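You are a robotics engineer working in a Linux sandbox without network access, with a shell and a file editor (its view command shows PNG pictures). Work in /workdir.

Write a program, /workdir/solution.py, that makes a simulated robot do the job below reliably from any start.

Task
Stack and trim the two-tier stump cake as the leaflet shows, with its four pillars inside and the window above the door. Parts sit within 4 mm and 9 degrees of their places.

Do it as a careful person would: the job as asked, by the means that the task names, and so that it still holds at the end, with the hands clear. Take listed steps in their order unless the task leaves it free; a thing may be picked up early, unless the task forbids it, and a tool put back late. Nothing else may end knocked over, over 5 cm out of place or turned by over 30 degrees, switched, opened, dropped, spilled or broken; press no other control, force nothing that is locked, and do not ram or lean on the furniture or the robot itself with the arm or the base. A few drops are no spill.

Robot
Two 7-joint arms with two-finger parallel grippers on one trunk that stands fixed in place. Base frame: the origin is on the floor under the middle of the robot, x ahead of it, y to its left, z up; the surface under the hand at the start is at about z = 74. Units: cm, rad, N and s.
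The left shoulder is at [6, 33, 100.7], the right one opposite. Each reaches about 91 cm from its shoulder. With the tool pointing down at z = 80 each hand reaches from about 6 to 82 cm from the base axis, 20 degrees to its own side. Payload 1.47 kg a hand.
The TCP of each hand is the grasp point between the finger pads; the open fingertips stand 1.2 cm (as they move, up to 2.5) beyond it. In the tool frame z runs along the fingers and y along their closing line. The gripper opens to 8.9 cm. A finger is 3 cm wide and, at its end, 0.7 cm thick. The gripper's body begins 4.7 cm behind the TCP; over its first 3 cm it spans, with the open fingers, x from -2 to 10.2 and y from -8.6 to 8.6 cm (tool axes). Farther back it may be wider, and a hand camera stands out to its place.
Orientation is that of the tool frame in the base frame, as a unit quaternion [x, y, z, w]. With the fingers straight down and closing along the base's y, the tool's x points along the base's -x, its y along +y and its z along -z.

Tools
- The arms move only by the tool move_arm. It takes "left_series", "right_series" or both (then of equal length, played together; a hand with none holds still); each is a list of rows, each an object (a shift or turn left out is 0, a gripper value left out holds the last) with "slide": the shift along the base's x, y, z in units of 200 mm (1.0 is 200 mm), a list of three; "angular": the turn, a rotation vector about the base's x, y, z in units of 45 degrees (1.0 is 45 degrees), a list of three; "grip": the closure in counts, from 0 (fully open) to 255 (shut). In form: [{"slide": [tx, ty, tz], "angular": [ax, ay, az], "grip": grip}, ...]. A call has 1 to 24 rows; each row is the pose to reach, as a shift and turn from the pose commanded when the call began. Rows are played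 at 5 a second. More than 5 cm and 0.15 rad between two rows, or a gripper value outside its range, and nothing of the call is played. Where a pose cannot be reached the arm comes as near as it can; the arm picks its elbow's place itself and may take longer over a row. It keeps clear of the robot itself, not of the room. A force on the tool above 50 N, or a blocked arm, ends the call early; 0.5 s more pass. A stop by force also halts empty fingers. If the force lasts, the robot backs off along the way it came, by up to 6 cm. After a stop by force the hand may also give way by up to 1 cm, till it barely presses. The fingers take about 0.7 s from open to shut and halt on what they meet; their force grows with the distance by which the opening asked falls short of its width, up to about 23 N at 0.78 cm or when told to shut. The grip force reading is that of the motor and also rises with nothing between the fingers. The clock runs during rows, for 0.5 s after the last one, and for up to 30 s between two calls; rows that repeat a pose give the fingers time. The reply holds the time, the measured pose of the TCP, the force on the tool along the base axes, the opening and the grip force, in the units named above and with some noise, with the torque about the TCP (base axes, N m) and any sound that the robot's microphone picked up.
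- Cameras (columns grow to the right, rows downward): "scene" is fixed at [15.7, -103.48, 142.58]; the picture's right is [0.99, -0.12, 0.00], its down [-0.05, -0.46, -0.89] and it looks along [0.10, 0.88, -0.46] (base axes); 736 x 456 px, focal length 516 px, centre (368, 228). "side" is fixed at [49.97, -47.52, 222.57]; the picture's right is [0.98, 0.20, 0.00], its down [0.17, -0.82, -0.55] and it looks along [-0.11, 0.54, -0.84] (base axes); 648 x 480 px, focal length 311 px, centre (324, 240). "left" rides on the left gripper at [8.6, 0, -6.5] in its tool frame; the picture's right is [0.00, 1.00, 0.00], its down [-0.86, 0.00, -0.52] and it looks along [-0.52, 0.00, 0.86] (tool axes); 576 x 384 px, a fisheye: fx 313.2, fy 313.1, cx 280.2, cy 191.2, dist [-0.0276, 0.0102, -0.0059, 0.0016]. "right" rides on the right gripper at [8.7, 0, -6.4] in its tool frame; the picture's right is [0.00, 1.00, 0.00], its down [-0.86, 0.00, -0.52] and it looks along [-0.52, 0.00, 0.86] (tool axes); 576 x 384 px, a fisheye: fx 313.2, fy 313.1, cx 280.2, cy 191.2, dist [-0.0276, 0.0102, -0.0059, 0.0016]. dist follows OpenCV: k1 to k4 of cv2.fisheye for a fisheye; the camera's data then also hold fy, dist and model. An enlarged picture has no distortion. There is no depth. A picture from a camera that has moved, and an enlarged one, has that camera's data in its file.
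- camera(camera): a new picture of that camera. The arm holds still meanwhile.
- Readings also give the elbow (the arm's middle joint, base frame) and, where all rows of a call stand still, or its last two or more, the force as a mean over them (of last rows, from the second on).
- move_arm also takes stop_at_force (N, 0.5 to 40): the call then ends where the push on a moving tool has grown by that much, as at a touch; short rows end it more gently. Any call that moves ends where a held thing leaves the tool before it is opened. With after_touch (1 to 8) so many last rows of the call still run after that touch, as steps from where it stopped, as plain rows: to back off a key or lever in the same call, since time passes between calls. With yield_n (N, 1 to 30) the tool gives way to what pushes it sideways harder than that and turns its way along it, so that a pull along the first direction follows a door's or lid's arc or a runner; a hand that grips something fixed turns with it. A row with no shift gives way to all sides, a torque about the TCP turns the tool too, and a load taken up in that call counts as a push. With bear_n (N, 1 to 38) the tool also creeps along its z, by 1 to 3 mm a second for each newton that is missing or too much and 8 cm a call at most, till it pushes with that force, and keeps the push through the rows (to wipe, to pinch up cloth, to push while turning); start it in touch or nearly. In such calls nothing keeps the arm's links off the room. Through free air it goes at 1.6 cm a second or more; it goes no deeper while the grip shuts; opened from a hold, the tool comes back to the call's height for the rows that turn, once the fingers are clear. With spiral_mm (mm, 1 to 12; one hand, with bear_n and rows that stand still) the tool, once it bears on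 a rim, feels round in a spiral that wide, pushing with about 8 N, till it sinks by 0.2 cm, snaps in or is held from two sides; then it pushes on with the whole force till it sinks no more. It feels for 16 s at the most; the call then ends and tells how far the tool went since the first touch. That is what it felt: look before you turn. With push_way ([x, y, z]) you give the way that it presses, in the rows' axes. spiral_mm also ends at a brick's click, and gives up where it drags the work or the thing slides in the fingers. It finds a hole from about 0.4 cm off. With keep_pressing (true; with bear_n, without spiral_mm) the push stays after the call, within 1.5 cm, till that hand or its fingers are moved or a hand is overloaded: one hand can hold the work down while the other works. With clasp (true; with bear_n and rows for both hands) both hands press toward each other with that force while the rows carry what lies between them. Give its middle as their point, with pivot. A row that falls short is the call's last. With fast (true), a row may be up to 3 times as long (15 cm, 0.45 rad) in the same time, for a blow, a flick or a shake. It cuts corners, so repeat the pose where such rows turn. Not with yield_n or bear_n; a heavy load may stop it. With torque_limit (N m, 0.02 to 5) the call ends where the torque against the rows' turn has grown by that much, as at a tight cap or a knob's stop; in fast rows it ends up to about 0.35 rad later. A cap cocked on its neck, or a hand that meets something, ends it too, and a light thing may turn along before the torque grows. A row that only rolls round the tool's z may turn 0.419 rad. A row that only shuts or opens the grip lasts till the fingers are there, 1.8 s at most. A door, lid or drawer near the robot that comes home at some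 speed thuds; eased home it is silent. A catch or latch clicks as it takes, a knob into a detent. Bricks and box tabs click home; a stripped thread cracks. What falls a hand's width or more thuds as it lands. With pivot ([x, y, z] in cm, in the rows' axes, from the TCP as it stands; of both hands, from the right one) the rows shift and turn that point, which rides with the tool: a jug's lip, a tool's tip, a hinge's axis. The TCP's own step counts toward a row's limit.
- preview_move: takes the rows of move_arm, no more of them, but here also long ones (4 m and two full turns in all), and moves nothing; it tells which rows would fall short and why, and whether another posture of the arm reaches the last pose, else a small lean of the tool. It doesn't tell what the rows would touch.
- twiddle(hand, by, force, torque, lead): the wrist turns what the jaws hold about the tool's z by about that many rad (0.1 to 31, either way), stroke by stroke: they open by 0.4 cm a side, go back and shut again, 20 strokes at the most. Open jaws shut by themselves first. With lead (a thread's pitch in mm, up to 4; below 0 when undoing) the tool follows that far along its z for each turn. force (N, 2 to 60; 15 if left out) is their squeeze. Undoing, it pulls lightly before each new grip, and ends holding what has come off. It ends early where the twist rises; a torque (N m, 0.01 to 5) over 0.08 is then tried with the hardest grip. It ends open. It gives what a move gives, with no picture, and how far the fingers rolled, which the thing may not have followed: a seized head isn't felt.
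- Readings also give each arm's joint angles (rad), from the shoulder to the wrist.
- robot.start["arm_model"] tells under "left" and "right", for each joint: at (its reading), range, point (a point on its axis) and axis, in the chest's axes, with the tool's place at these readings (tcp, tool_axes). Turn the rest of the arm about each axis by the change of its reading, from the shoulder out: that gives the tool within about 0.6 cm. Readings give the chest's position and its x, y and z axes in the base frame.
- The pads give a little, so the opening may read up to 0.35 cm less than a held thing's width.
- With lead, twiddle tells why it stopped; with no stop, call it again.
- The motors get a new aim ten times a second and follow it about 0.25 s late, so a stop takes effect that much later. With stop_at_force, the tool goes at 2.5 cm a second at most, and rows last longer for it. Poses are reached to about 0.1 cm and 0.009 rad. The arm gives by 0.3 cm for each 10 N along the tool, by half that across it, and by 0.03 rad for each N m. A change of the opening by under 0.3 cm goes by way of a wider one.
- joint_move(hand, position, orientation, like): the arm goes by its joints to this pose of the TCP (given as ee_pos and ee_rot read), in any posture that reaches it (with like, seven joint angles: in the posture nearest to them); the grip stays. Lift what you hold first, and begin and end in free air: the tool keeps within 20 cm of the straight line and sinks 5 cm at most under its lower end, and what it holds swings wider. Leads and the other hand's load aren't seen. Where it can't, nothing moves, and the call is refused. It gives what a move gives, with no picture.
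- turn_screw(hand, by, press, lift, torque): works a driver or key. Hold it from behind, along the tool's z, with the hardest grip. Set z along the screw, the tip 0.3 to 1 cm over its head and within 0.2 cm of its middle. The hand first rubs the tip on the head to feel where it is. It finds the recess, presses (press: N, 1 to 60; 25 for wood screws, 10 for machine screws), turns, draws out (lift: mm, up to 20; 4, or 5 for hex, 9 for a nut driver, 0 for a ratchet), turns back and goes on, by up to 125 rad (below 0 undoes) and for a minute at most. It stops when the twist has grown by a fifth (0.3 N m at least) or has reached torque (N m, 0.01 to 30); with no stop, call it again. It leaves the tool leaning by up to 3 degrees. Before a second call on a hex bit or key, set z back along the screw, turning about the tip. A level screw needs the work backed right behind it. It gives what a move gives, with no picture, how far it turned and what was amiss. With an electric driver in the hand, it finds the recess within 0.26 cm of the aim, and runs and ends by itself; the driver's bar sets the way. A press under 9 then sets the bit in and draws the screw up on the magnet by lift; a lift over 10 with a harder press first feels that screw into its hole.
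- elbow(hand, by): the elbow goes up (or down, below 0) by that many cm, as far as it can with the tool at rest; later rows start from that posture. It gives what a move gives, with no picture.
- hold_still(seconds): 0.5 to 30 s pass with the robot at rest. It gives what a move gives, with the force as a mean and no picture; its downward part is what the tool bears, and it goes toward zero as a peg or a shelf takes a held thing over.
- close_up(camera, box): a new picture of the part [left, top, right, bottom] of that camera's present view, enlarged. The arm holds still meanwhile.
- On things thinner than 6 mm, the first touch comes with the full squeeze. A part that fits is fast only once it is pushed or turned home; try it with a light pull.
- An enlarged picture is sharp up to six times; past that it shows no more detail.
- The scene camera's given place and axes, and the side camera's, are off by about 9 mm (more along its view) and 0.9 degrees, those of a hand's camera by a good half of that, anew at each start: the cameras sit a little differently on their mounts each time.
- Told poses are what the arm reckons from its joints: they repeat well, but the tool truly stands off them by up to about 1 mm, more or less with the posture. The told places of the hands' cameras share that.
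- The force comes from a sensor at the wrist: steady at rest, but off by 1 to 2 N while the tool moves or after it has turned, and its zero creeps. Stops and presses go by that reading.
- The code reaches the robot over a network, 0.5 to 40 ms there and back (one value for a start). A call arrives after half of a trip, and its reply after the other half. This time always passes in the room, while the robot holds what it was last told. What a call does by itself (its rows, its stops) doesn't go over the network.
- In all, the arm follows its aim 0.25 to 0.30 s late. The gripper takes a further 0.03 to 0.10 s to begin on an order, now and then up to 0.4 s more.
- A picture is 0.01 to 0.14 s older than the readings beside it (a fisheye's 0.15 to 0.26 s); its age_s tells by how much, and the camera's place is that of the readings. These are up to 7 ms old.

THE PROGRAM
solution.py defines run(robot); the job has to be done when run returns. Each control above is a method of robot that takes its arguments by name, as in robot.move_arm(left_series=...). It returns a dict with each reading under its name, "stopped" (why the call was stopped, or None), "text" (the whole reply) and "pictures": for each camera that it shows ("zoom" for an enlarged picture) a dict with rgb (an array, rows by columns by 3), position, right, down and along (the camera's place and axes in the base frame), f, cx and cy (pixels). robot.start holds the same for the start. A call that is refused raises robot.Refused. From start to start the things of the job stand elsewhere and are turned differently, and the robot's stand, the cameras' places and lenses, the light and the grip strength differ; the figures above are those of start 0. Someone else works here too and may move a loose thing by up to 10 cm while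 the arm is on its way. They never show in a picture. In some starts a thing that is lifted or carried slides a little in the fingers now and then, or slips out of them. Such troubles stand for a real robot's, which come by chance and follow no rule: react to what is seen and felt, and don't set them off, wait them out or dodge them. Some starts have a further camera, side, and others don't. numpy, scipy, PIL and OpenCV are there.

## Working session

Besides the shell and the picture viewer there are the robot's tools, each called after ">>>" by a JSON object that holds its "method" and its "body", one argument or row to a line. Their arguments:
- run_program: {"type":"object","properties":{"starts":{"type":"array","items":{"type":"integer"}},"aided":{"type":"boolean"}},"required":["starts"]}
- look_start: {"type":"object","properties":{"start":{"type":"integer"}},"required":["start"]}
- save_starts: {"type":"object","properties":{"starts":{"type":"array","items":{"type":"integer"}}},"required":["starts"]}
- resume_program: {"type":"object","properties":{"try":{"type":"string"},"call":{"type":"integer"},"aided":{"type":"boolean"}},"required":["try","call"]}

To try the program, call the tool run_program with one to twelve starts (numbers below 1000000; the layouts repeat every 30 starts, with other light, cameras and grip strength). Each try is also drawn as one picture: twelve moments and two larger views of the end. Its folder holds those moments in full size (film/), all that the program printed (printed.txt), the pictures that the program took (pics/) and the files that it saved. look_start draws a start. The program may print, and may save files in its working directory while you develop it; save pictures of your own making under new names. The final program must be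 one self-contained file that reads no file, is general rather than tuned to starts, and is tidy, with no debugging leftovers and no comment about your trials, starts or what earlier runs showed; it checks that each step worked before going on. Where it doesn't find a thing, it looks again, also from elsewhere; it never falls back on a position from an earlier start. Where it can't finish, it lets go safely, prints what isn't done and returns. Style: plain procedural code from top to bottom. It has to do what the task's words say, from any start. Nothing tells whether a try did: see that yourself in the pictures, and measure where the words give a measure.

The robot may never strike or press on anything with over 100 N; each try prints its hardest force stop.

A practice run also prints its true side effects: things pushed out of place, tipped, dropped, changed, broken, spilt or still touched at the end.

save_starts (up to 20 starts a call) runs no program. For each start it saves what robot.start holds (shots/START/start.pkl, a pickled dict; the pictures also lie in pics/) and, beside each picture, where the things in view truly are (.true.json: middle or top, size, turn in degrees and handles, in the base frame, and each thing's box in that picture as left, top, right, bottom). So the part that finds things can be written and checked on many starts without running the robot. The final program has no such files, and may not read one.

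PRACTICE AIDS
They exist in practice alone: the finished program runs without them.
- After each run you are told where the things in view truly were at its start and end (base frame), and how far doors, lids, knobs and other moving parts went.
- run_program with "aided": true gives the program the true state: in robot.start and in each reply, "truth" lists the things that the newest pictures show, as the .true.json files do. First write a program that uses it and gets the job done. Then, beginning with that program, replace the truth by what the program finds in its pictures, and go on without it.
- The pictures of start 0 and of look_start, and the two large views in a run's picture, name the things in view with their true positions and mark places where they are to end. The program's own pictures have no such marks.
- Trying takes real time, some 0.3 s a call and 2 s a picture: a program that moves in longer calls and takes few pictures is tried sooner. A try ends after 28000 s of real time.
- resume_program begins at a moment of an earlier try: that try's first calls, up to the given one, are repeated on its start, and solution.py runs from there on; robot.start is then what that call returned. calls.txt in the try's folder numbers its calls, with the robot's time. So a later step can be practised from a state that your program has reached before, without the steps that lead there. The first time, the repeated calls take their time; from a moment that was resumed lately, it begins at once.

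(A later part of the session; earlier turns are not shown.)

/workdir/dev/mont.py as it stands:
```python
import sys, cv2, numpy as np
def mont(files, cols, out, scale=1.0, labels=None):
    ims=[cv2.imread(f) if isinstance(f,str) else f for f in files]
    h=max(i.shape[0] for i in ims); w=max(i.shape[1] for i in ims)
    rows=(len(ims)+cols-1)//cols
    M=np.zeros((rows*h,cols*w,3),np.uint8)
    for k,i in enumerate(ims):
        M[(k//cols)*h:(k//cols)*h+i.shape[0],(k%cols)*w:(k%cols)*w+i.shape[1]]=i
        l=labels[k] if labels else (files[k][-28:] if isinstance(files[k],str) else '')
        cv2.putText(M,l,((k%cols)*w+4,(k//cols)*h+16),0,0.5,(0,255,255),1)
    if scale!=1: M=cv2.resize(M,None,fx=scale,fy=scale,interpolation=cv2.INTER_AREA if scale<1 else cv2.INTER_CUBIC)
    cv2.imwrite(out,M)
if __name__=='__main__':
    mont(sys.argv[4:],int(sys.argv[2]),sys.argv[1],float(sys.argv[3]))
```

```bash
cd /workdir; cat dev/src/d_find.py
```

```text
# ---------------------------------------------------------------- finding the things

CELL = 0.2
HOLES = {"cake": [(PILLAR_HOLES, 1.09), (TOADSTOOL_HOLES, 0.46)], "tier": [(CANDLE_HOLES, 0.625)]}
# For each loose part: the usual area of its first colour, and the turns in which it can rest.
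RESTING = {
    "door": (14.0, [turn(x=angle) for angle in (0, -43, 112)] + [turn(y=angle) for angle in (-90, 90)]),
    "fungus": (5.5, [turn()]),
    "toadstool": (5.5, [turn(x=73), turn(), turn(x=180)]),
    "candle": (5.5, [turn(x=90)]),
    "pillar": (16.0, [turn(x=90)]),
}


def add_thing(kind, pose=None, shape=None, base=None):
    thing = dict(kind=kind, pose=pose, shape=shape or SHAPES[kind], base=base, held=None, done=False, misses=[])
    state["things"].append(thing)
    return thing


def things_of(*kinds):
    return [thing for thing in state["things"] if thing["kind"] in kinds]


def move_thing(thing, pose):
    """Gives a thing a new pose and takes along what stands on it."""
    for rider in state["things"]:
        if rider["base"] is thing:
            move_thing(rider, pose @ inv(thing["pose"]) @ rider["pose"])
    thing["pose"] = pose


def grid_of(xs, ys, cell=CELL):
    x, y = np.meshgrid(np.arange(*xs, cell), np.arange(*ys, cell))
    return np.stack([x, y, 0 * x], -1)


def from_above(pic, image, grid, height, bodies=()):
    """A picture's image laid on a level plane, and where that plane is in plain sight."""
    points, eye = grid + (0, 0, height), pic["pose"][:3, 3]
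    pixels, sights = project(pic, points), (points[::3, ::3] - eye).reshape(-1, 3)
    lengths = norm(sights, axis=1)
    free = cast(pic["fingers"] + list(bodies), eye, sights / lengths[:, None])[1] > lengths - 0.5
    free = free.reshape(points[::3, ::3].shape[:2]).repeat(3, 0).repeat(3, 1)[:grid.shape[0], :grid.shape[1]]
    return sample(image, pixels), free & within(pic, pixels)


def mean_of(layers):
    """The mean of (image, in sight) pairs."""
    return sum(image * seen for image, seen in layers) / np.maximum(sum(seen * 1.0 for _, seen in layers), 1)


def colour_map(pics, colour, grid, heights, bodies=()):
    return mean_of([from_above(pic, likeness(pic, colour), grid, z, bodies) for pic in pics for z in heights])


def hole_map(pics, radius, grid, height):
    """How much each place on a plane looks like a dark hole of a radius."""
    disc = cv2.getStructuringElement(cv2.MORPH_ELLIPSE, (2 * round(radius / CELL) + 5,) * 2)
    layers = []
    for pic in pics:
        bright, seen = from_above(pic, np.log(pic["rgb"][..., 0] + 12), grid, height)
        darker = cv2.morphologyEx(bright, cv2.MORPH_BLACKHAT, disc).clip(0, 0.9)
        layers.append((cv2.GaussianBlur(darker, (0, 0), 0.55 * radius / CELL), seen))
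    return np.sqrt(mean_of(layers))


def best_match(layers, grid, yaws):
    """The level pose at which the (map, spots, weight) layers have the highest mean, and that mean."""
    best, pad, (rows, columns) = (-1.0, None), round(10 / CELL), grid.shape[:2]
    padded = [np.pad(image * weight / len(spots), pad).astype(np.float32) for image, spots, weight in layers]
    for yaw in yaws:
        total = np.zeros((rows, columns), np.float32)
        for image, (_, spots, _) in zip(padded, layers):
            for i, j in np.round(np.array(spots) @ turn(z=yaw)[:2, :2].T / CELL + pad).astype(int):
                total += image[j:j + rows, i:i + columns]
        if total.max() > best[0]:
            best = total.max(), shift(*grid.reshape(-1, 3)[total.argmax()]) @ turn(z=yaw)
    return best[1], best[0] / sum(weight for _, _, weight in layers)


def find_tier(kind, pics, grid, heights, yaws=np.arange(0, 360, 2.5)):
    """The large or the small tier by the pattern of its holes, with its top at one of some heights."""
    found = []
    for height in heights:
        layers = [(hole_map(pics, radius, grid, height), spots, len(spots)) for spots, radius in HOLES[kind]]
        if kind == "tier":
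            moss = cv2.dilate(colour_map(pics, "moss", grid, [height]), np.ones((3, 3)))
            layers.append((moss, lathe([(3.95, 0)], sides=16)[:, :2], 2))
        pose, score = best_match(layers, grid, yaws)
        found.append((shift(z=height - (TIER_HEIGHT if kind == "tier" else 0)) @ pose, score))
    return max(found, key=lambda entry: entry[1])


def find_rack(pics, grid, pillars, candles):
    """The rack by the pillars and candles that stand at these places in it."""
    bodies = obstacles(*things_of("rack", "pillar", "candle"))
    layers = [(colour_map(pics, colour, grid, state["table"] + np.array(heights), bodies), spots, weight)
              for colour, heights, spots, weight in (("yellow", (3.5, 5, 6.3), candles, 2), ("white", (4, 6, 8), pillars, 1))
              if len(spots)]
    pose, score = best_match(layers, grid, np.arange(0, 360, 2.0))
    return shift(z=state["table"]) @ pose, score


def find_leaflet(pics, cake):
    """The middle of the leaflet's lower edge: where a white sheet, 42 wide, begins behind the cake."""
    x, y = cake["pose"][:2, 3]
    grid = grid_of((x + 5, x + 40), (y - 40, y + 40), 0.5)
    layers = [from_above(pic, likeness(pic, "white"), grid, state["table"], obstacles(*things_of("room"))) for pic in pics]
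    vote = np.where(np.any([seen for _, seen in layers], axis=0), np.minimum(mean_of(layers) - 0.25, 0.25), 0.0)
    sheet = np.zeros((97, 17))
    sheet[6:-6, 2:8], sheet[6:-6, 8:] = -1, 0.7
    sheet[:6, 8:] = sheet[-6:, 8:] = -2
    scores = ndimage.correlate(vote, sheet, mode="constant")[50:-50, 14:-14]
    return shift(*grid[50:-50, 14:-14].reshape(-1, 3)[scores.argmax()][:2], state["table"])


def find_boards(pics, grid):
    """The flat marble boards, as low slabs that the fingers should keep off."""
    bodies = obstacles(*things_of("board", "door", "fungus", "toadstool"))
    grey = colour_map(pics, "white", grid, [state["table"] + 0.8], bodies) > 0.45
    grey = cv2.morphologyEx(grey.astype(np.uint8), cv2.MORPH_CLOSE, np.ones((5, 5)))
    grey = cv2.morphologyEx(grey, cv2.MORPH_OPEN, cv2.getStructuringElement(cv2.MORPH_ELLIPSE, (13, 13)))
    boards = []
    for contour in cv2.findContours(grey, cv2.RETR_EXTERNAL, cv2.CHAIN_APPROX_SIMPLE)[0]:
        (i, j), sides, yaw = cv2.minAreaRect(contour)
        a, b = (np.array(sides) + 1) * CELL / 2
        if 4 < min(a, b) < 6.5 and max(a, b) < 14:
            pose = shift(grid[0, 0, 0] + i * CELL, grid[0, 0, 1] + j * CELL, state["table"]) @ turn(z=yaw)
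            boards.append((pose, [solid("board", box((-a, a), (-b, b), (0, 0.8)))]))
    return boards


def blobs(pic, kind):
    """Places of the patches in a picture that have the colour and about the size of a loose part."""
    patches = cv2.morphologyEx((likeness(pic, SHAPES[kind][0]["colour"]) > 0.5).astype(np.uint8),
                               cv2.MORPH_OPEN, np.ones((2, 2) if pic["dist"] is not None else (5, 5)))
    count, _, sizes, middles = cv2.connectedComponentsWithStats(patches)
    if count < 2:
        return []
    eye, rays = pic["pose"][:3, 3], rays_of(pic, middles[1:])
    bodies = obstacles(*[thing for thing in things_of(*RESTING) if not thing["done"] and not thing["base"]])
    first, far = cast(bodies + pic["fingers"], eye, rays)
    found = []
    for ray, index, distance, pixels in zip(rays, first, far, sizes[1:, cv2.CC_STAT_AREA]):
        if 0 <= index < len(bodies) and bodies[index][1]["colour"] in ("table", "board", "plain", "dark"):
            distance -= (2.5 if kind == "door" else 1.2) / max(0.3, -ray[2])
            share = pixels * (distance / pic["f"][0]) ** 2 / RESTING[kind][0]
            if 0.2 < share < 1.9:
                found.append((eye + ray * distance, min(share, 1.0)))
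    return found


def sightings(pics, kind):
    """The places where pictures show a loose part that isn't yet done, the likeliest first."""
    groups = []
    for point, weight in sorted((blob for pic in pics for blob in blobs(pic, kind)), key=lambda blob: -blob[1]):
        group = next((group for group in groups if norm(group[0][0][:2] - point[:2]) < 3), None)
        if group is None:
            groups.append([(point, weight)])
        else:
            group.append((point, weight))
    groups.sort(key=lambda group: -sum(weight ** 2 for _, weight in group))
    return [np.average([point for point, _ in group], 0, [weight for _, weight in group]) for group in groups]


def level_spin(kind, pose):
    """A round part's pose, spun about its own axis so that its y axis is level."""
    if kind in ("door", "fungus", "tier") or tilt_of(pose) < 15:
        return pose
    return pose @ turn(z=math.degrees(math.atan2(pose[2, 1], pose[2, 0])))


def recognise(thing, pics, middle):
    """The pose of a loose part whose coloured piece is at about middle, and how well it fits."""
    shape, others = thing["shape"], obstacles(thing, *things_of("room", "board"))
    around, guesses = middle + box(*[(-4.5, 4.5)] * 2, (-1, 1)), []
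    for rest in RESTING[thing["kind"]][1]:
        poses = [shift(*middle) @ turn(z=yaw) @ rest @ shift(*-shape[0]["middle"]) for yaw in range(0, 360, 15)]
        guesses += [(colour_match(pics, shape, pose, others, around), pose) for pose in poses]
    fits = []
    for _, guess in sorted(guesses, key=lambda guess: -guess[0]):
        if len(fits) < 5 and all(norm(turn_of(guess @ inv(tried))) > 35 for _, _, tried in fits):
            pose, _ = fit(pics, shape, guess, (1, 1, 1, 25, 25, 25), others, reach=1.0)
            pose, support = fit(pics, shape, pose, (1, 1, 1, 25, 25, 25), others, reach=0.4)
            fits.append((support * colour_match(pics, shape, pose, others, around) ** 0.5, pose, guess))
    score, pose, _ = max(fits, key=lambda entry: entry[0])
    return level_spin(thing["kind"], pose), score


def inspect(thing, point):
    """Looks at a place from two or three sides and measures the loose part there. False if none is."""
    pics, normal, push = [], 0.02 * np.eye(3), 0.02 * point
    for _ in range(3):
        pic = view(HANDS, point + lathe([(5.0, 0)], sides=8), pics, skip=[thing])
        near = [place for place, _ in blobs(pic, thing["kind"]) if norm(place[:2] - point[:2]) < 4.5] if pic else []
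        if not near:
            return False
        pics.append(pic)
        eye = pic["pose"][:3, 3]
        ray = min(near, key=lambda place: norm(place - point)) - eye
        across = np.eye(3) - np.outer(ray, ray) / (ray @ ray)
        normal, push = normal + across, push + across @ eye
        point = np.linalg.solve(normal, push)
        if len(pics) > 1:
            pose, score = recognise(thing, pics, point)
            if score > (0.65 if len(pics) == 2 else 0.45):
                thing["pose"] = pose
                return True
    return False


def table_grid():
    wall = things_of("room")[0]["pose"][0, 3] + 19.5
    return grid_of((wall - 62, wall - 1), (-72, 72))


def survey():
    """Plain pictures of the whole table, from both hands."""
    wall, pics = things_of("room")[0]["pose"][0, 3] + 19.5, []
    nudge = np.array([(0, 0), (5, -7), (-4, 7)][state["surveys"] % 3])
    state["surveys"] += 1
    for hand in sorted(HANDS, key=lambda hand: abs(tool_of(hand)[1, 3])):
        side = 1 if hand == "left" else -1
        for back, across in ((42, 14), (20, 34), (42, 46)):
            target = np.r_[np.array([wall - back, across * side]) + nudge, state["table"]]
            choices = [(abs(math.sin(math.radians(heading))) * 4 + abs(pitch + 15) / 15 + (distance - 36) / 6,
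                        viewpoint(target, distance, heading, pitch))
                       for heading, pitch, distance in itertools.product(range(0, 360, 20), (-15, 0, 15), (36, 42))]
            if go_to_best([hand], choices):
                pics.append(snap(hand))
    state["survey"] = pics
    return pics


def hole_places(thing):
    return corners_of([piece for piece in thing["shape"] if piece["colour"] == "dark"], thing["pose"], 0.8)


def calibrate(hand, cake):
    """Finds how a hand's camera sits, and the cake, from pictures of its holes taken from many sides."""
    holes = np.array([(x, y, 0) for x, y in PILLAR_HOLES + TOADSTOOL_HOLES])
    ways = np.array(list(itertools.product(range(0, 360, 30), (-32, -10, 14), (-22, 0, 22), (23, 34))), float)
    marks = np.c_[np.cos(np.radians(ways[:, 0])), np.sin(np.radians(ways[:, 0])), ways[:, 1:] / (28, 28, 14)]
    used, seen = [], []
    while len(seen) < 6 and len(used) < 14:
        middle = apply(cake["pose"], (0, -0.7, 0))
        poses = [viewpoint(middle, distance, heading, pitch, roll) for heading, pitch, roll, distance in ways]
        novelty = np.min([norm(marks - marks[k], axis=1) for k in used], axis=0) if used else 0 * ways[:, 0]
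        if not go_to_best([hand], list(zip(-4 * novelty, poses))):
            break
        used.append(int(np.argmin([norm(pose - tool_of(hand)) for pose in poses])))
        pic = zoom(hand, hole_places(cake))
        grid = grid_of(middle[0] + np.array([-12, 12]), middle[1] + np.array([-12, 12]))
        pose, score = find_tier("cake", [pic], grid, [middle[2]])
        pose, support = fit([pic], cake["shape"], pose, (1, 1, 1, 3, 3, 3), reach=0.4)
        if score < 0.5 or support < 0.7 or norm(pose[:2, 3] - cake["pose"][:2, 3]) > 2.5:
            pose, score = find_tier("cake", [snap(hand)], grid_of((25, 85), (-35, 35)), [middle[2]])
            if score > 0.5 and norm(pose[:2, 3] - cake["pose"][:2, 3]) > 2.5:
                cake["pose"], seen = pose, []
            continue
        pixels = project(pic, apply(pose, holes))
        seen.append((pic, pixels, within(pic, pixels, 20) * norm(middle - pic["pose"][:3, 3]) / pic["f"][0]))
    if len(seen) < 4:
        return None

    def errors(x):
        places = apply(cake["pose"] @ shift(*x[6:9]) @ turn(z=x[9]), holes)
        misses = [(project(dict(pic, pose=pic["told"] @ motion(x[:6])), places) - pixels) * scale[:, None] / 0.04
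                  for pic, pixels, scale in seen]
        return np.r_[np.ravel(misses), x[:6] / 0.5]

    best = least_squares(errors, np.zeros(10)).x
    state["mount"][hand] = motion(best[:6])
    return cake["pose"] @ shift(*best[6:9]) @ turn(z=best[9])


def find_cake(pics):
    """The large tier by its holes, or by the small tier's once that covers them. None if not seen."""
    grid, top = grid_of((25, 85), (-36, 36)), state["table"] + CAKE_HEIGHT
    if any(tier["done"] for tier in things_of("tier")):
        pose, score = find_tier("tier", pics, grid, [top + TIER_SEAT[2, 3] + TIER_HEIGHT])
        pose = pose @ inv(TIER_SEAT)
    else:
        pose, score = find_tier("cake", pics, grid, [top])
    return pose if score > 0.5 else None


def find_ring(pics, tier):
    """The pastry ring: under the small tier, or else by its bright rim."""
    if tier["pose"][2, 3] > state["table"] + 3.5:
        return shift(*tier["pose"][:2, 3], state["table"])
    grid = table_grid()
    rim = colour_map(pics, "white", grid, [state["table"] + 4], obstacles(*things_of("ring")))
    rim = np.sqrt(cv2.morphologyEx(rim.astype(np.float32), cv2.MORPH_TOPHAT, np.ones((5, 5))).clip(0))
    pose, score = best_match([(rim, lathe([(4.15, 0)])[:, :2], 1)], grid, [0])
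    return shift(z=state["table"]) @ pose if score > 0.25 else None


def take_stock():
    """Surveys the table and notes where everything is that isn't yet on the cake."""
    pics, grid = survey(), table_grid()
    room, cake, tier, rack, ring = (things_of(kind)[0] for kind in ("room", "cake", "tier", "rack", "ring"))
    pose = find_cake(pics)
    if pose is not None and norm(pose[:2, 3] - cake["pose"][:2, 3]) > 1:
        move_thing(cake, pose)
    if not tier["done"] and not tier["held"]:
        pose, score = find_tier("tier", pics, grid, state["table"] + TIER_HEIGHT + np.array([4, 2.5, 1]))
        tier["pose"] = pose if score > 0.4 else None
        if tier["pose"] is not None and ring["pose"] is None:
            ring["pose"] = find_ring(pics, tier)
    standing = [[(inv(rack["pose"]) @ thing["pose"])[:2, 3] for thing in things_of(kind) if thing["base"] is rack]
                for kind in ("pillar", "candle")]
    if any(standing):
        pose, score = find_rack(pics, grid, *standing)
        if score > 0.3 and (state["surveys"] == 1 or sum(map(len, standing)) > 3):
            move_thing(rack, pose)
            state["rack seen"] = True
    if state["surveys"] == 1:
        room["pose"] = find_leaflet(pics, cake)
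    state["things"] = [thing for thing in state["things"] if thing["kind"] != "board"]
    for pose, shape in find_boards(pics, grid):
        add_thing("board", pose, shape)
    for kind in RESTING:
        loose = [thing for thing in things_of(kind) if not (thing["done"] or thing["base"] or thing["held"])]
        for thing in loose:
            thing["pose"], thing["rough"] = None, True
        found = [recognise(loose[0], [pic for pic in pics if any(norm(point - place) < 3.5 for place, _ in blobs(pic, kind))], point)
                 for point in sightings(pics, kind)[:len(loose) + 2]] if loose else []
        state["places"][kind] = [pose for pose, _ in sorted(found, key=lambda entry: -entry[1])]
        for thing in loose:
            thing["pose"] = state["places"][kind].pop(0) if state["places"][kind] else None
```

```bash
cd /workdir; cat dev/src/e_task.py; cat dev/wrap.py; cat dev/build.sh; cat dev/dl.py
```

```text
# ---------------------------------------------------------------- choosing grips

# For each part: the way it goes in (its own axes), how deep, and the sideways offsets tried if it won't.
ROUND_TRIES = [(0, 0), (0.2, 0), (-0.2, 0), (0, 0.2), (0, -0.2), (0.4, 0), (-0.4, 0)]
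SLOT_TRIES = [(0, 0), (0.09, 0), (-0.09, 0), (0.18, 0), (-0.18, 0), (0.27, 0)]
WAYS = {
    "pillar": ((0, 0, -1), 9.0, ROUND_TRIES),
    "tier": ((0, 0, -1), 1.0, ROUND_TRIES),
    "door": ((0, 1, 0), 2.8, SLOT_TRIES),
    "fungus": ((0, 1, 0), 2.8, SLOT_TRIES),
    "toadstool": ((0, 0, -1), 2.13, ROUND_TRIES),
    "candle": ((0, 0, -1), 2.0, ROUND_TRIES),
}
HOVER = 7.0


def grips_of(kind):
    """The ways to hold a part, as tool poses in its frame. Grips of a family differ only by a spin."""
    grips = []

    def add(tips, width, cost, spins=(0,), slack=1.2, lead=0.0, carry_only=False):
        family = len(grips)
        grips.extend(dict(tool=turn(z=spin) @ tips @ shift(z=-fingertip(width)), width=width, cost=cost, lead=lead,
                          opening=min(FULL_OPEN, width + slack), family=family, carry_only=carry_only) for spin in spins)

    around = range(0, 360, 15)
    if kind in ("pillar", "candle"):
        radius, top = (0.9, 9.15) if kind == "pillar" else (0.45, 6.2)
        for pitch in (0, 12, -12):
            add(shift(z=top - 1.6) @ aim(0, pitch), 2 * radius, abs(pitch) / 8, around)
        for pitch in (45, 60):
            bite = (radius - 0.12) / (math.sin(math.radians(pitch)) + math.cos(math.radians(pitch)))
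            add(shift(z=top - 1.2) @ aim(0, pitch) @ shift(1.55 - bite, 0, bite), 2 * radius, 5 + pitch / 30, around)
    elif kind == "tier":
        for heading in around:
            if abs(abs((heading + 90) % 360 - 180) - 79) > 35:
                add(shift(z=2.8) @ aim(heading) @ shift(2.4), 8.1, 0, lead=2.1)
    elif kind == "toadstool":
        for pitch, slack in itertools.product((38, 50, 28, 62, 73), (1.2, 0.7)):
            add(shift(z=2.67) @ aim(0, pitch) @ shift(0.4, 0, 0.75), 3.2, abs(pitch - 42) / 15 + 1.2 - slack, around, slack)
        for pitch in (55, 73, 90, -55, -73, -90):
            add(shift(z=0.4) @ aim(0, pitch) @ shift(0, 0, 0.3), 1.7, 1.5, (0, 180), 0.8, carry_only=True)
            add(shift(z=2.67) @ aim(0, pitch) @ shift(0, 0, 0.7), 3.2, 1, (0, 180), carry_only=True)
    elif kind == "fungus":
        for lift, slack in itertools.product((0, 0.2, 0.4), (1.2, 0.7)):
            extra = 4 * lift + 1.2 - slack
            for pitch, y, cost in ((4, -1.7, 0), (0, -1.7, 0.2), (11, -1.55, 0.8), (-8, -1.9, 0.8)):
                z = -0.42 + lift + 1.55 * math.sin(math.radians(abs(pitch)))
                add(shift(0, y, z) @ aim(90, pitch), 4.76, cost + extra, slack=slack)
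            for heading, pitch in itertools.product((90, 270, 60, 120, 240, 300), (0, 20, -20)):
                add(shift(0, -1.27, -0.42 + lift) @ aim(heading, pitch) @ shift(-0.9 * np.sign(pitch), 0, -abs(pitch) / 85),
                    4.76 if heading % 90 == 0 else 4.5, 0.5 + extra + abs(pitch) / 20, slack=slack, carry_only=True)
        for heading in (90, 270):
            add(shift(0, 1.8, -0.35) @ aim(heading), 1.58, 1.5, slack=1.0, carry_only=True)
    else:
        for pitch, slack in itertools.product((15, 10, 22, 30), (1.4, 0.8)):
            corner = shift(0, -0.08, -1.8 + 2.7 * math.tan(math.radians(pitch)))
            add(corner @ aim(90, pitch) @ shift(1.55), 3.58, abs(pitch - 15) / 10 + 1.4 - slack, slack=slack)
        for heading, pitch in itertools.product((90, 270), range(-100, 101, 20)):
            add(shift(0, -0.46, 0.2) @ aim(heading, pitch) @ shift(z=0.9), 3.58, 1, slack=1.4, carry_only=True)
        for heading in (0, 180):
            add(shift(0, -0.46, 1.0) @ aim(heading), 0.93, 1.5, carry_only=True)
    return grips


def stop_short(thing, part_pose, tool):
    """How far short of its place a part must be let go, so that the fingers stay off the cake."""
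    if thing["kind"] != "pillar":
        return 0.0
    return max(0.0, part_pose[2, 3] + 9.15 + 0.35 - apply(tool, hand_skin(1.8))[:, 2].min())


def grip_costs(thing, pose, grips, hands, placing):
    """For each hand, how awkward each grip is with the part at a pose; infinite if it can't be made."""
    way, depth, _ = WAYS[thing["kind"]]
    way = pose[:3, :3] @ way
    unsure = [other for other in state["things"] if other["kind"] == "board" or other.get("rough")]
    firm = obstacles(thing, *unsure)
    table = [body for body in firm if body[1]["colour"] == "table"]
    firm = [body for body in firm if body[1]["colour"] != "table"]
    soft = [body for other in unsure if other is not thing and other["pose"] is not None
            for body in placed(other["shape"], other["pose"])]
    costs, ends = np.full(len(grips), np.inf), []
    for k, grip in enumerate(grips):
        tool = pose @ grip["tool"]
        if placing:
            tool = shift(*-way * stop_short(thing, pose, tool)) @ tool
        stations = [tool @ shift(grip["lead"], 0, -back) for back in (0, HOVER / 2, HOVER)]
        stations += [shift(*-way * (depth + 1.5)) @ pose @ grip["tool"] if placing else shift(z=6) @ tool]
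        ends += [tool, stations[2], stations[3]]
        lean = 180 - tilt_of(tool)
        if lean > 75 or (placing and grip["carry_only"]):
            continue
        opened = hand_skin(grip["opening"])
        points = np.vstack([apply(tool, hand_skin(grip["width"])), apply(tool, opened)])
        if clearance(points, table, enough=1) < 0.03:
            continue
        points = np.vstack([points] + [apply(station, opened) for station in stations])
        gap = clearance(points, firm, enough=1.2)
        if gap > 0.1:
            soft_gap = clearance(points, soft, enough=0.5)
            costs[k] = (2 * (1.2 - gap) + 4 * (0.5 - max(soft_gap, 0)) + 6 * (soft_gap < 0) + lean / 45
                        + (0 if placing else grip["cost"] + 2 * thing["misses"].count(grip["family"])))
    result, good = {hand: costs.copy() for hand in hands}, np.flatnonzero(costs < np.inf)
    for hand in hands if len(good) else ():
        joints, awkward = postures(hand, [ends[3 * k + n] for k in good for n in range(3)])
        for k, three, cost in zip(good, joints.reshape(-1, 3, 7), awkward.reshape(-1, 3).max(1)):
            smooth = abs(three - three[0]).max() < 0.7
            result[hand][k] += cost if cost < np.inf and smooth and arm_clearance(hand, three, firm + table) > 0.7 else np.inf
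    return result


def best_pair(grips, first, second):
    """The cheapest (cost, hand, grip, other grip) of one family that serves at two poses."""
    best = (np.inf, None, None, None)
    families = np.array([grip["family"] for grip in grips])
    for hand, family in itertools.product(first, np.unique(families)):
        members = np.flatnonzero(families == family)
        i, j = (members[costs[hand][members].argmin()] for costs in (first, second))
        cost = first[hand][i] + second[hand][j] + 0.4 * (hand != state["busy"])
        if cost < best[0]:
            best = (cost, hand, grips[i], grips[j])
    return best


def free_spots(thing):
    """Resting poses for a part on free, easily reached bits of the table."""
    bodies = [body for body in obstacles(thing) if body[1]["colour"] != "table"]
    grid = table_grid()[::15, ::15].reshape(-1, 3)
    spots = [spot for spot in grid + (0, 0, state["table"] + 0.5) if spot[0] > grid[0, 0] + 8 and abs(spot[1]) < 50]
    spots = [(clearance(spot[None], bodies, enough=11) - 0.1 * norm(abs(spot[:2]) - (48, 25)), spot) for spot in spots]
    rest = RESTING[thing["kind"]][1][0]
    corners = corners_of(thing["shape"], rest)
    rest = shift(*-corners.mean(0)[:2], -0.5 - corners[:, 2].min()) @ rest
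    chosen = []
    for room, spot in sorted(spots, key=lambda entry: -entry[0]):
        if room > 3 and len(chosen) < 2 and all(norm(spot - other) > 15 for other in chosen):
            chosen.append(spot)
    return [shift(*spot) @ turn(z=yaw) @ rest for spot in chosen for yaw in range(0, 360, 45)]


def plan_for(thing, goal):
    """The hand and grip to take a part with, where to take it, and whether that is its place."""
    grips = grips_of(thing["kind"])
    taking, placing = grip_costs(thing, thing["pose"], grips, HANDS, False), grip_costs(thing, goal, grips, HANDS, True)
    cost, hand, grip, other = best_pair(grips, taking, placing)
    best = (cost, hand, grip, other, goal, True)
    if cost > 7 and thing["kind"] in ("door", "fungus", "toadstool"):
        for spot in free_spots(thing):
            resting = grip_costs(thing, spot, grips, HANDS, False)
            cost, hand, grip, other = best_pair(grips, taking, resting)
            cost += 0.3 * best_pair(grips, resting, placing)[0] + 2
            if cost < best[0]:
                best = (cost, hand, grip, other, spot, False)
    cost, hand, grip, other, target, final = best
    if cost == np.inf:
        return None
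    return dict(hand=hand, grip=grip, final=final, cost=cost, target=target @ other["tool"] @ inv(grip["tool"]))


# ---------------------------------------------------------------- taking and placing

def neighbours(thing):
    """What may hide a thing in a picture."""
    loads = [body for other in state["things"] if other["held"] and other is not thing
             for body in placed(other["shape"], tool_of(other["held"][0]) @ other["held"][1])]
    return loads + obstacles(thing, *things_of("room", "board"))


def upright_axes(thing, pose):
    """The base's axes at the middle of a part."""
    return shift(*apply(pose, thing["shape"][0]["middle"]))


def locate(thing):
    """Makes sure of a part's pose, looking for it anew if need be. False if it can't be found."""
    kind = thing["kind"]
    for again in range(3):
        if again:
            take_stock()
        if thing["base"] and state["rack seen"]:
            return True
        if kind == "tier" and thing["pose"] is not None and measure_tier(thing):
            return True
        while kind != "tier" and not thing["base"] and thing["pose"] is not None:
            if inspect(thing, apply(thing["pose"], thing["shape"][0]["middle"])):
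                thing["rough"] = False
                return True
            thing["pose"] = state["places"][kind].pop(0) if state["places"][kind] else None
    return False


def measure_tier(tier):
    pics = []
    for _ in range(2):
        pic = view(HANDS, corners_of(tier["shape"], tier["pose"]), pics, skip=[tier])
        if not pic:
            return False
        pics.append(pic)
    x, y, z = apply(tier["pose"], (0, 0, TIER_HEIGHT))
    pose, _ = find_tier("tier", pics, grid_of((x - 5, x + 5), (y - 5, y + 5)), z + np.arange(-1.5, 1.6, 0.75))
    pose, support = fit(pics, tier["shape"], pose, (1, 1, 1, 8, 8, 8), neighbours(tier), reach=1.0)
    if support > 0.55:
        tier["pose"] = pose
    return support > 0.55


def holds(hand, grip):
    return grip["width"] - 0.6 < opening_of(hand) < grip["width"] + 0.6


def let_go(hand, thing, grip):
    """Opens the fingers a little and draws the hand back."""
    tool = tool_of(hand)
    if thing["held"]:
        thing["pose"], thing["held"] = tool @ thing["held"][1], None
    set_opening(hand, grip["opening"])
    if grip["lead"]:
        slide(hand, tool @ shift(grip["lead"]), step=0.7)
    slide(hand, tool @ shift(grip["lead"], 0, -HOVER), step=1.5, settle=2)


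def take(thing, hand, grip):
    """Measures a part once more from just above, grips it and lifts it."""
    state["busy"] = hand
    if not travel(hand, thing["pose"] @ grip["tool"] @ shift(grip["lead"], 0, -HOVER)):
        return False
    set_opening(hand, grip["opening"])
    pic = zoom(hand, corners_of(thing["shape"], thing["pose"], 1.0))
    sigma = (0.5, 0.5, 0.02, 2, 2, 0.1) if thing["base"] else (0.3, 0.3, 0.05, 1, 1, 2)
    pose, support = fit([pic], thing["shape"], thing["pose"], sigma, neighbours(thing), 0.8, upright_axes(thing, thing["pose"]))
    if support < 0.55:
        state["rack seen"] &= not thing["base"]
        return False
    thing["pose"], tool = pose, pose @ grip["tool"]
    before = tool @ shift(grip["lead"])
    free = slide(hand, before @ shift(z=-4.5), step=1.5) and slide(hand, before @ shift(z=-0.8), step=0.4, guard=4)
    if free and not slide(hand, before, step=0.1, guard=3):
        free = (inv(before) @ tool_of(hand))[2, 3] > -0.3
        slide(hand, tool_of(hand) @ shift(z=-0.1))
    if free and grip["lead"]:
        free = slide(hand, tool_of(hand) @ shift(-grip["lead"]), step=0.3, guard=5)
    if free:
        set_opening(hand, 0)
    if not free or not holds(hand, grip):
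        let_go(hand, thing, grip)
        return False
    thing["held"], thing["base"], thing["from"] = (hand, inv(tool_of(hand)) @ pose), None, pose
    slide(hand, shift(z=3) @ tool_of(hand), step=0.6)
    slide(hand, shift(z=3) @ tool_of(hand), step=1.5)
    return True


def measure_held(thing, grip, pic):
    """Measures how a part sits in the fingers. False if the picture doesn't show it there."""
    hand, held = thing["held"]
    tool, others, fits = tool_of(hand), neighbours(thing), []
    axes = tool @ shift(z=fingertip(grip["width"]) - 0.8)
    for start in ((0, 0, 0, 0, 0, 0), (0, 0, 0.7, 0, 0, 0), (0, 0, 0, 0, 12, 0), (0, 0, 0, 0, -12, 0),
                  (0.7, 0, 0, 0, 0, 0), (-0.7, 0, 0, 0, 0, 0), (0, 0, 0, 0, 0, 15), (0, 0, 0, 0, 0, -15)):
        guess = axes @ motion(start) @ inv(axes) @ tool @ held
        fits.append(fit([pic], thing["shape"], guess, (0.2, 0.1, 0.2, 2, 5, 5), others, 0.7, axes))
        if fits[-1][1] > 0.85:
            break
    pose, support = max(fits, key=lambda entry: entry[1])
    if support > 0.5:
        thing["held"] = hand, inv(tool) @ pose
    return support > 0.5


def measure_base(base, hand, like):
    """Looks at the holes of the tier that a part goes onto, and corrects the cake's pose."""
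    cake = things_of("cake")[0]
    for again in range(3):
        if again:
            pose = find_cake([snap(hand)] if again == 1 else survey())
            if pose is not None:
                move_thing(cake, pose)
        covered = base is cake and things_of("tier")[0]["done"]
        points = corners_of(base["shape"][-2:], base["pose"], 1.0) if covered else hole_places(base)
        pic = view([hand], points, skip=[base], like=like)
        if pic:
            pose, support = fit([pic], base["shape"], base["pose"], (0.5, 0.5, 0.03, 0.05, 0.05, 1), neighbours(base))
            if support > 0.55:
                move_thing(cake, pose @ inv(base["pose"]) @ cake["pose"])
                return True
    return False


def push_in(thing, grip, goal):
    """Feels a held part into its hole or slot and pushes it home."""
    hand, held = thing["held"]
    way, depth, tries = WAYS[thing["kind"]]
    way, home = goal[:3, :3] @ way, goal @ inv(held)
    unsure = np.array([0.0, 0, 1]) if abs(way[2]) < 0.5 else np.cross(home[:3, 1], way)
    unsure /= norm(unsure)

    def short_by():
        return (home[:3, 3] - tool_of(hand)[:3, 3]) @ way

    for a, b in tries:
        line = shift(*(a * unsure + b * np.cross(way, unsure))) @ home
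        slide(hand, shift(*-way * (depth + 0.45)) @ line, step=0.4)
        if slide(hand, shift(*-way * (depth - 0.6)) @ line, step=0.08, guard=2.5) or short_by() < depth - 0.45:
            break
        if not holds(hand, grip):
            return False
        slide(hand, shift(*-way * 0.5) @ tool_of(hand), step=0.3)
    else:
        return False
    end = stop_short(thing, goal, home) or -0.4
    for _ in range(5):
        before = np.array(state["readings"][hand + "_wrist_force"])
        went = short_by() < end + 0.9 or slide(hand, shift(*-way * (end + 0.8)) @ line, step=0.25, guard=4)
        if went and slide(hand, shift(*-way * end) @ line, step=0.08, guard=3) or short_by() < max(end, 0) + 0.25:
            return holds(hand, grip)
        force = state["readings"][hand + "_wrist_force"] - before
        line = shift(*(0.02 * (force - way * (force @ way))).clip(-0.08, 0.08)) @ line
        slide(hand, shift(*-way * (short_by() + 0.2)) @ line)
    return short_by() < max(end, 0) + 0.5


def insert(thing, plan, base):
    """Carries a held part to the cake, measures both, and puts it in. False if it is still out."""
    hand, grip = plan["hand"], plan["grip"]
    way, depth, _ = WAYS[thing["kind"]]
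    seat = inv(base["pose"]) @ plan["target"]
    for _ in range(3):
        if not measure_base(base, hand, base["pose"] @ seat @ grip["tool"]) or not holds(hand, grip):
            return False
        goal = base["pose"] @ seat
        before = shift(z=0.6) @ goal @ shift(*-np.array(way) * (depth + 1.0))
        if not travel(hand, before @ inv(thing["held"][1])) or not holds(hand, grip):
            continue
        pic = zoom(hand, corners_of(thing["shape"], before, 0.7))
        if not measure_held(thing, grip, pic):
            continue
        slide(hand, before @ inv(thing["held"][1]), step=1.0)
        if push_in(thing, grip, goal):
            return True
        slide(hand, before @ inv(thing["held"][1]), step=0.5)
    return False


def set_down(thing, grip, pose):
    """Lowers a held part till it rests at about a pose, and lets go."""
    hand, held = thing["held"]
    if travel(hand, shift(z=4) @ pose @ inv(held)) and holds(hand, grip):
        measure_held(thing, grip, zoom(hand, corners_of(thing["shape"], tool_of(hand) @ held, 0.7)))
        rest = pose @ inv(thing["held"][1])
        if slide(hand, shift(z=0.6) @ rest, step=0.4, guard=3):
            slide(hand, shift(z=-0.3) @ rest, step=0.08, guard=2.5)
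    let_go(hand, thing, grip)


def sits(thing, hand, goal):
    """Checks in a picture that a part which was let go sits at its place."""
    pic = zoom(hand, corners_of(thing["shape"], goal, 0.7))
    sigma = (0.1, 0.1, 0.3, 0.5, 0.5, 0.1) if thing["kind"] == "pillar" else (0.3, 0.3, 0.15, 4, 4, 4)
    pose, support = fit([pic], thing["shape"], goal, sigma, neighbours(thing), 0.6, upright_axes(thing, goal))
    error = inv(goal) @ pose
    off = norm(apply(error, thing["shape"][0]["middle"]) - thing["shape"][0]["middle"])
    turned = norm(turn_of(error)) if thing["kind"] in ("door", "fungus", "tier") else tilt_of(error)
    thing["pose"] = pose
    return support > 0.45 and off < 0.38 and turned < 8


def fit_part(kind, base, seat):
    """Puts one part of a kind at its seat on the large or the small tier, trying again as needed."""
    for _ in range(8):
        thing = min((thing for thing in things_of(kind) if not thing["done"]),
                    key=lambda thing: (len(thing["misses"]), thing["pose"] is None))
        if not locate(thing):
            return False
        plan = plan_for(thing, base["pose"] @ seat)
        if plan is None:
            thing["misses"].append(None)
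            continue
        hand, grip = plan["hand"], plan["grip"]
        if not take(thing, hand, grip):
            thing["misses"].append(grip["family"])
        elif not plan["final"]:
            set_down(thing, grip, plan["target"])
        elif insert(thing, plan, base):
            let_go(hand, thing, grip)
            if sits(thing, hand, base["pose"] @ seat):
                thing["done"], thing["base"] = True, base
                return True
        elif holds(hand, grip):
            set_down(thing, grip, thing["from"])
        else:
            thing["held"] = None
            take_stock()
    return False


def prepare(robot):
    """Finds the cake, calibrates both hand cameras on it and surveys the table."""
    start = robot.start
    state.clear()
    state.update({"robot": robot, "readings": dict(start), "table": 74.0, "things": [], "surveys": 0, "places": {},
                  "busy": None, "rack seen": False, "arm": {hand: read_arm(start, hand) for hand in HANDS},
                  "offset": {hand: np.zeros(3) for hand in HANDS}, "mount": {hand: np.eye(4) for hand in HANDS}})
    state["first"] = {hand: read_picture(hand, start["pictures"][hand], tool_of(hand), opening_of(hand)) for hand in HANDS}
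    state["table tint"] = {hand: table_tint(pic) for hand, pic in state["first"].items()}
    cake = add_thing("cake", find_cake([state["first"]["right"]]))
    if cake["pose"] is None:
        return False
    room = add_thing("room", find_leaflet(list(state["first"].values()), cake))
    for hand in HANDS:
        pose = calibrate(hand, cake)
        if pose is None:
            return False
        if hand == HANDS[0]:
            cake["pose"] = pose
            state["table"] = room["pose"][2, 3] = pose[2, 3] - CAKE_HEIGHT
        else:
            state["offset"][hand] = (cake["pose"][:3, 3] - pose[:3, 3]).clip(-0.4, 0.4)
    rack = add_thing("rack", shift(z=-100))
    for kind, places in (("pillar", RACK_PILLARS), ("candle", RACK_CANDLES)):
        for x, y in places:
            add_thing(kind, rack["pose"] @ shift(x, y, RACK_FLOOR), base=rack)
    for kind in ("tier", "ring", "door") + ("fungus",) * 3 + ("toadstool",) * 2:
        add_thing(kind)
    take_stock()
    return True


def run(robot):
    if not prepare(robot):
        print("Nothing is done: the large tier could not be found and measured.")
        return
    cake, tier = things_of("cake")[0], things_of("tier")[0]
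    steps = [("pillar", cake, shift(x, y, -9.0)) for x, y in PILLAR_HOLES]
    steps += [("tier", cake, TIER_SEAT), ("door", cake, DOOR_SLOT)]
    steps += [("fungus", cake, slot) for slot in FUNGUS_SLOTS]
    steps += [("toadstool", cake, shift(x, y)) for x, y in TOADSTOOL_HOLES]
    steps += [("candle", tier, shift(x, y, TIER_HEIGHT - WAYS["candle"][1])) for x, y in CANDLE_HOLES]
    while steps and fit_part(*steps[0]):
        steps.pop(0)
    for hand in HANDS:
        park(hand)
    print("Not done: " + ", ".join(kind for kind, _, _ in steps) if steps else "The cake is stacked and trimmed.")


# ================================================================ DEV ONLY
import pickle as _pk, time as _tm, os as _os, traceback as _tb, functools as _ft, sys as _sys
_L=dict(n=0,calls=[],lines=[],depth=0,t0=_tm.time(),truth={},ims=0,treal=0.0)
_OUT=_os.environ.get('DEVOUT','.')
def _log(*a):
    _L['lines'].append('%4d %5.0f '%(_L['n'],state.get('readings',{}).get('time_s',0))+' '*_L['depth']+' '.join(str(x) for x in a))
def _r(v,n=2): return np.round(np.asarray(v,float),n).tolist()
def _ps(T): return None if T is None else '%s h%.1f t%.1f'%(_r(T[:3,3]),math.degrees(math.atan2(T[1,0],T[0,0])),tilt_of(T))
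def _six(D): return _r(D[:3,3])+_r(turn_of(D),1)
_call0=call
def call(control,**kw):
    t=_tm.time(); _L['n']+=1
    try: r=_call0(control,**kw)
    except Exception as e:
        _L['calls'].append((control,kw,('refused',str(e)))); _log('REFUSED',control,str(e)[:200]); raise
    _L['treal']+=_tm.time()-t
    _L['calls'].append((control,kw,{k:(v if k!='pictures' else {a:{c:d for c,d in b.items() if c!='rgb'} for a,b in v.items()}) for k,v in r.items()}))
    if r['stopped']:
        h='left' if 'left_series' in kw or kw.get('hand')=='left' else 'right'
        _log('stop',str(r['stopped'])[:90] if 'changed by as much' not in r['stopped'] else 'touch',kw.get('stop_at_force'),_r(tool_of(h)[:3,3]),'F',r.get(h+'_wrist_force'))
    for l in r['text'].split('\n'):
        if 'sound' in l.lower() or 'thud' in l or 'heard' in l: _log('SOUND',l[:150])
    return r
_fit0=fit
def fit(pics,shape,pose,sigma,others=(),reach=0.6,axes=None):
    P,q=_fit0(pics,shape,pose,sigma,others,reach,axes)
    who=_sys._getframe(1).f_code.co_name
    if who not in('recognise',):
        A=pose if axes is None else axes
        _log('fit',who,_six(inv(A)@P@inv(pose)@A),'sup %.2f'%q)
        _save(pics[-1],shape,P,others,who)
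    return P,q
def _save(pic,shape,P,others,who):
    im=np.ascontiguousarray(pic['rgb'][...,::-1].clip(0,255).astype(np.uint8))
    e=find_edges(pic,shape,P,list(others),0.12)
    if e:
        w=apply(P,e['points'])
        for u,r,k in zip(project(pic,w),misfit(e,w),e['worth']):
            cv2.circle(im,tuple(np.round(u*4).astype(int)),6 if pic['dist'] is None else 2,(0,255,0) if abs(r)<.07 and k>.12 else (255,0,255),-1,cv2.LINE_AA,2)
    cv2.imwrite(_OUT+'/f%04d_%s.jpg'%(_L['n'],who),im,[1,85])
def _trace(name,show=None,pre=None):
    f=globals()[name]
    def g(*a,**k):
        if pre: _log(name,pre(*a,**k))
        _L['depth']+=1
        try: r=f(*a,**k)
        finally: _L['depth']-=1
        s=show(r,*a,**k) if show else r
        if s is not None: _log(name,'->',s)
        return r
    globals()[name]=g
def _rec(r,thing,pics,mid):
    _save(pics[-1],thing['shape'],r[0],[],'rec%d'%_L['ims']); _L['ims']+=1
    return '%s %s %.2f n%d'%(thing['kind'],_ps(r[0]),r[1],len(pics))
_trace('recognise',_rec)
_trace('calibrate',lambda r,h,c:'%s %s mount %s'%(h,_ps(r),_six(state['mount'][h])))
_trace('find_tier',lambda r,k,p,*a,**kw:'%s %s %.2f'%(k,_ps(r[0]),r[1]) if _L['depth']!=1 or state['surveys'] else None)
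_trace('find_rack',lambda r,*a:'%s %.2f'%(_ps(r[0]),r[1]))
_trace('find_leaflet',lambda r,*a:_ps(r))
_trace('find_ring',lambda r,*a:str(_ps(r)))
_trace('find_boards',lambda r,*a:[(_ps(p),_r(s[0]['corners'][-1,:2]*2,1)) for p,s in r])
_trace('free_move',lambda r,h,g:None if r else 'FAILED %s to %s from %s'%(h,_ps(g),_ps(tool_of(h))))
_trace('go_to_best',lambda r,*a:None if r else 'FAILED')
_trace('plan_for',lambda r,t,g:'NONE' if r is None else '%s fam%d c%.1f final %s w%.1f pick %s put %s'%(r['hand'],r['grip']['family'],r['cost'],r['final'],r['grip']['opening'],_ps(t['pose']@r['grip']['tool']),_ps(r['target']@r['grip']['tool'])))
_trace('take',lambda r,t,h,g:'%s open %.2f at %s'%(r,opening_of(h),_ps(t['pose'])))
_trace('push_in',lambda r,t,g,goal:'%s end %s'%(r,_six(inv(goal)@tool_of(t['held'][0])@t['held'][1])))
for _n in('inspect','locate','sits','insert','measure_tier'): _trace(_n,lambda r,*a,**k:None if r else 'FALSE')
_trace('take_stock',lambda r:None,lambda:'')
_trace('set_down',lambda r,*a:None,lambda t,g,p:_ps(p))
_trace('fit_part',lambda r,*a:None if r else 'FAILED',lambda k,b,s:'=== '+k)
_run0=run
def run(robot):
    try: _run0(robot)
    except BaseException: _log(_tb.format_exc()); print(_tb.format_exc()[-700:])
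    open(_OUT+'/log.txt','w').write('\n'.join(_L['lines'])+'\n')
    _pk.dump((_L['calls'],robot.start),open(_OUT+'/calls.pkl','wb'))
    bad=[l[11:].strip()[:60] for l in _L['lines'] if any(w in l for w in('FAIL','FALSE','REFUSED','NONE','False','SOUND'))]
    print('calls',_L['n'],'sim %.0f real %.0f robot %.0f'%(state['readings']['time_s'],_tm.time()-_L['t0'],_L['treal']),'flags',len(bad),bad[:4])
#!/bin/bash
cd /workdir/dev
if [ "$1" = final ]; then cat src/*.py > ../solution.py; else cat src/*.py wrap.py $1 > ../solution.py; fi
python3 -m py_compile ../solution.py && wc -l ../solution.py
"""offline helpers: loads the src pieces into this namespace"""
import glob,json,pickle,os,sys,time
_d=os.path.dirname(os.path.abspath(__file__))
for _f in sorted(glob.glob(_d+'/src/*.py')): exec(compile(open(_f).read(),_f,'exec'))
from mont import mont
np.set_printoptions(precision=3,suppress=True,linewidth=160)
def reset():
    state.update({'offset':{h:np.zeros(3) for h in HANDS},'mount':{h:np.eye(4) for h in HANDS},'table':74.0,'table tint':{},'fisheye':{}})
def load_start(n):
    reset(); s=pickle.load(open(f'/workdir/shots/{n}/start.pkl','rb')); out={}
    for h in HANDS:
        T=shift(*s[h+'_ee_pos']); T[:3,:3]=Rotation.from_quat(s[h+'_ee_rot']).as_matrix()
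        out[h]=read_picture(h,s['pictures'][h],T,8.88); state['table tint'][h]=table_tint(out[h])
    return s,out
def load_png(f,hand,opening=8.88):
    d=json.load(open(f[:-4]+'.json')); d['rgb']=cv2.imread(f)[...,::-1]
    p=read_picture(hand,d,np.eye(4),opening); return read_picture(hand,d,p['told']@inv(LENS),opening)
def draw(pic,shape,pose,others=(),im=None,reach=0.12):
    im=np.ascontiguousarray(pic['rgb'][...,::-1].clip(0,255).astype(np.uint8)) if im is None else im
    e=find_edges(pic,shape,pose,list(others),reach)
    if e:
        w=apply(pose,e['points'])
        for u,r,k in zip(project(pic,w),misfit(e,w),e['worth']):
            cv2.circle(im,tuple(np.round(u*4).astype(int)),6 if pic['dist'] is None else 2,(0,255,0) if abs(r)<.07 and k>.12 else (255,0,255),-1,cv2.LINE_AA,2)
    return im
```

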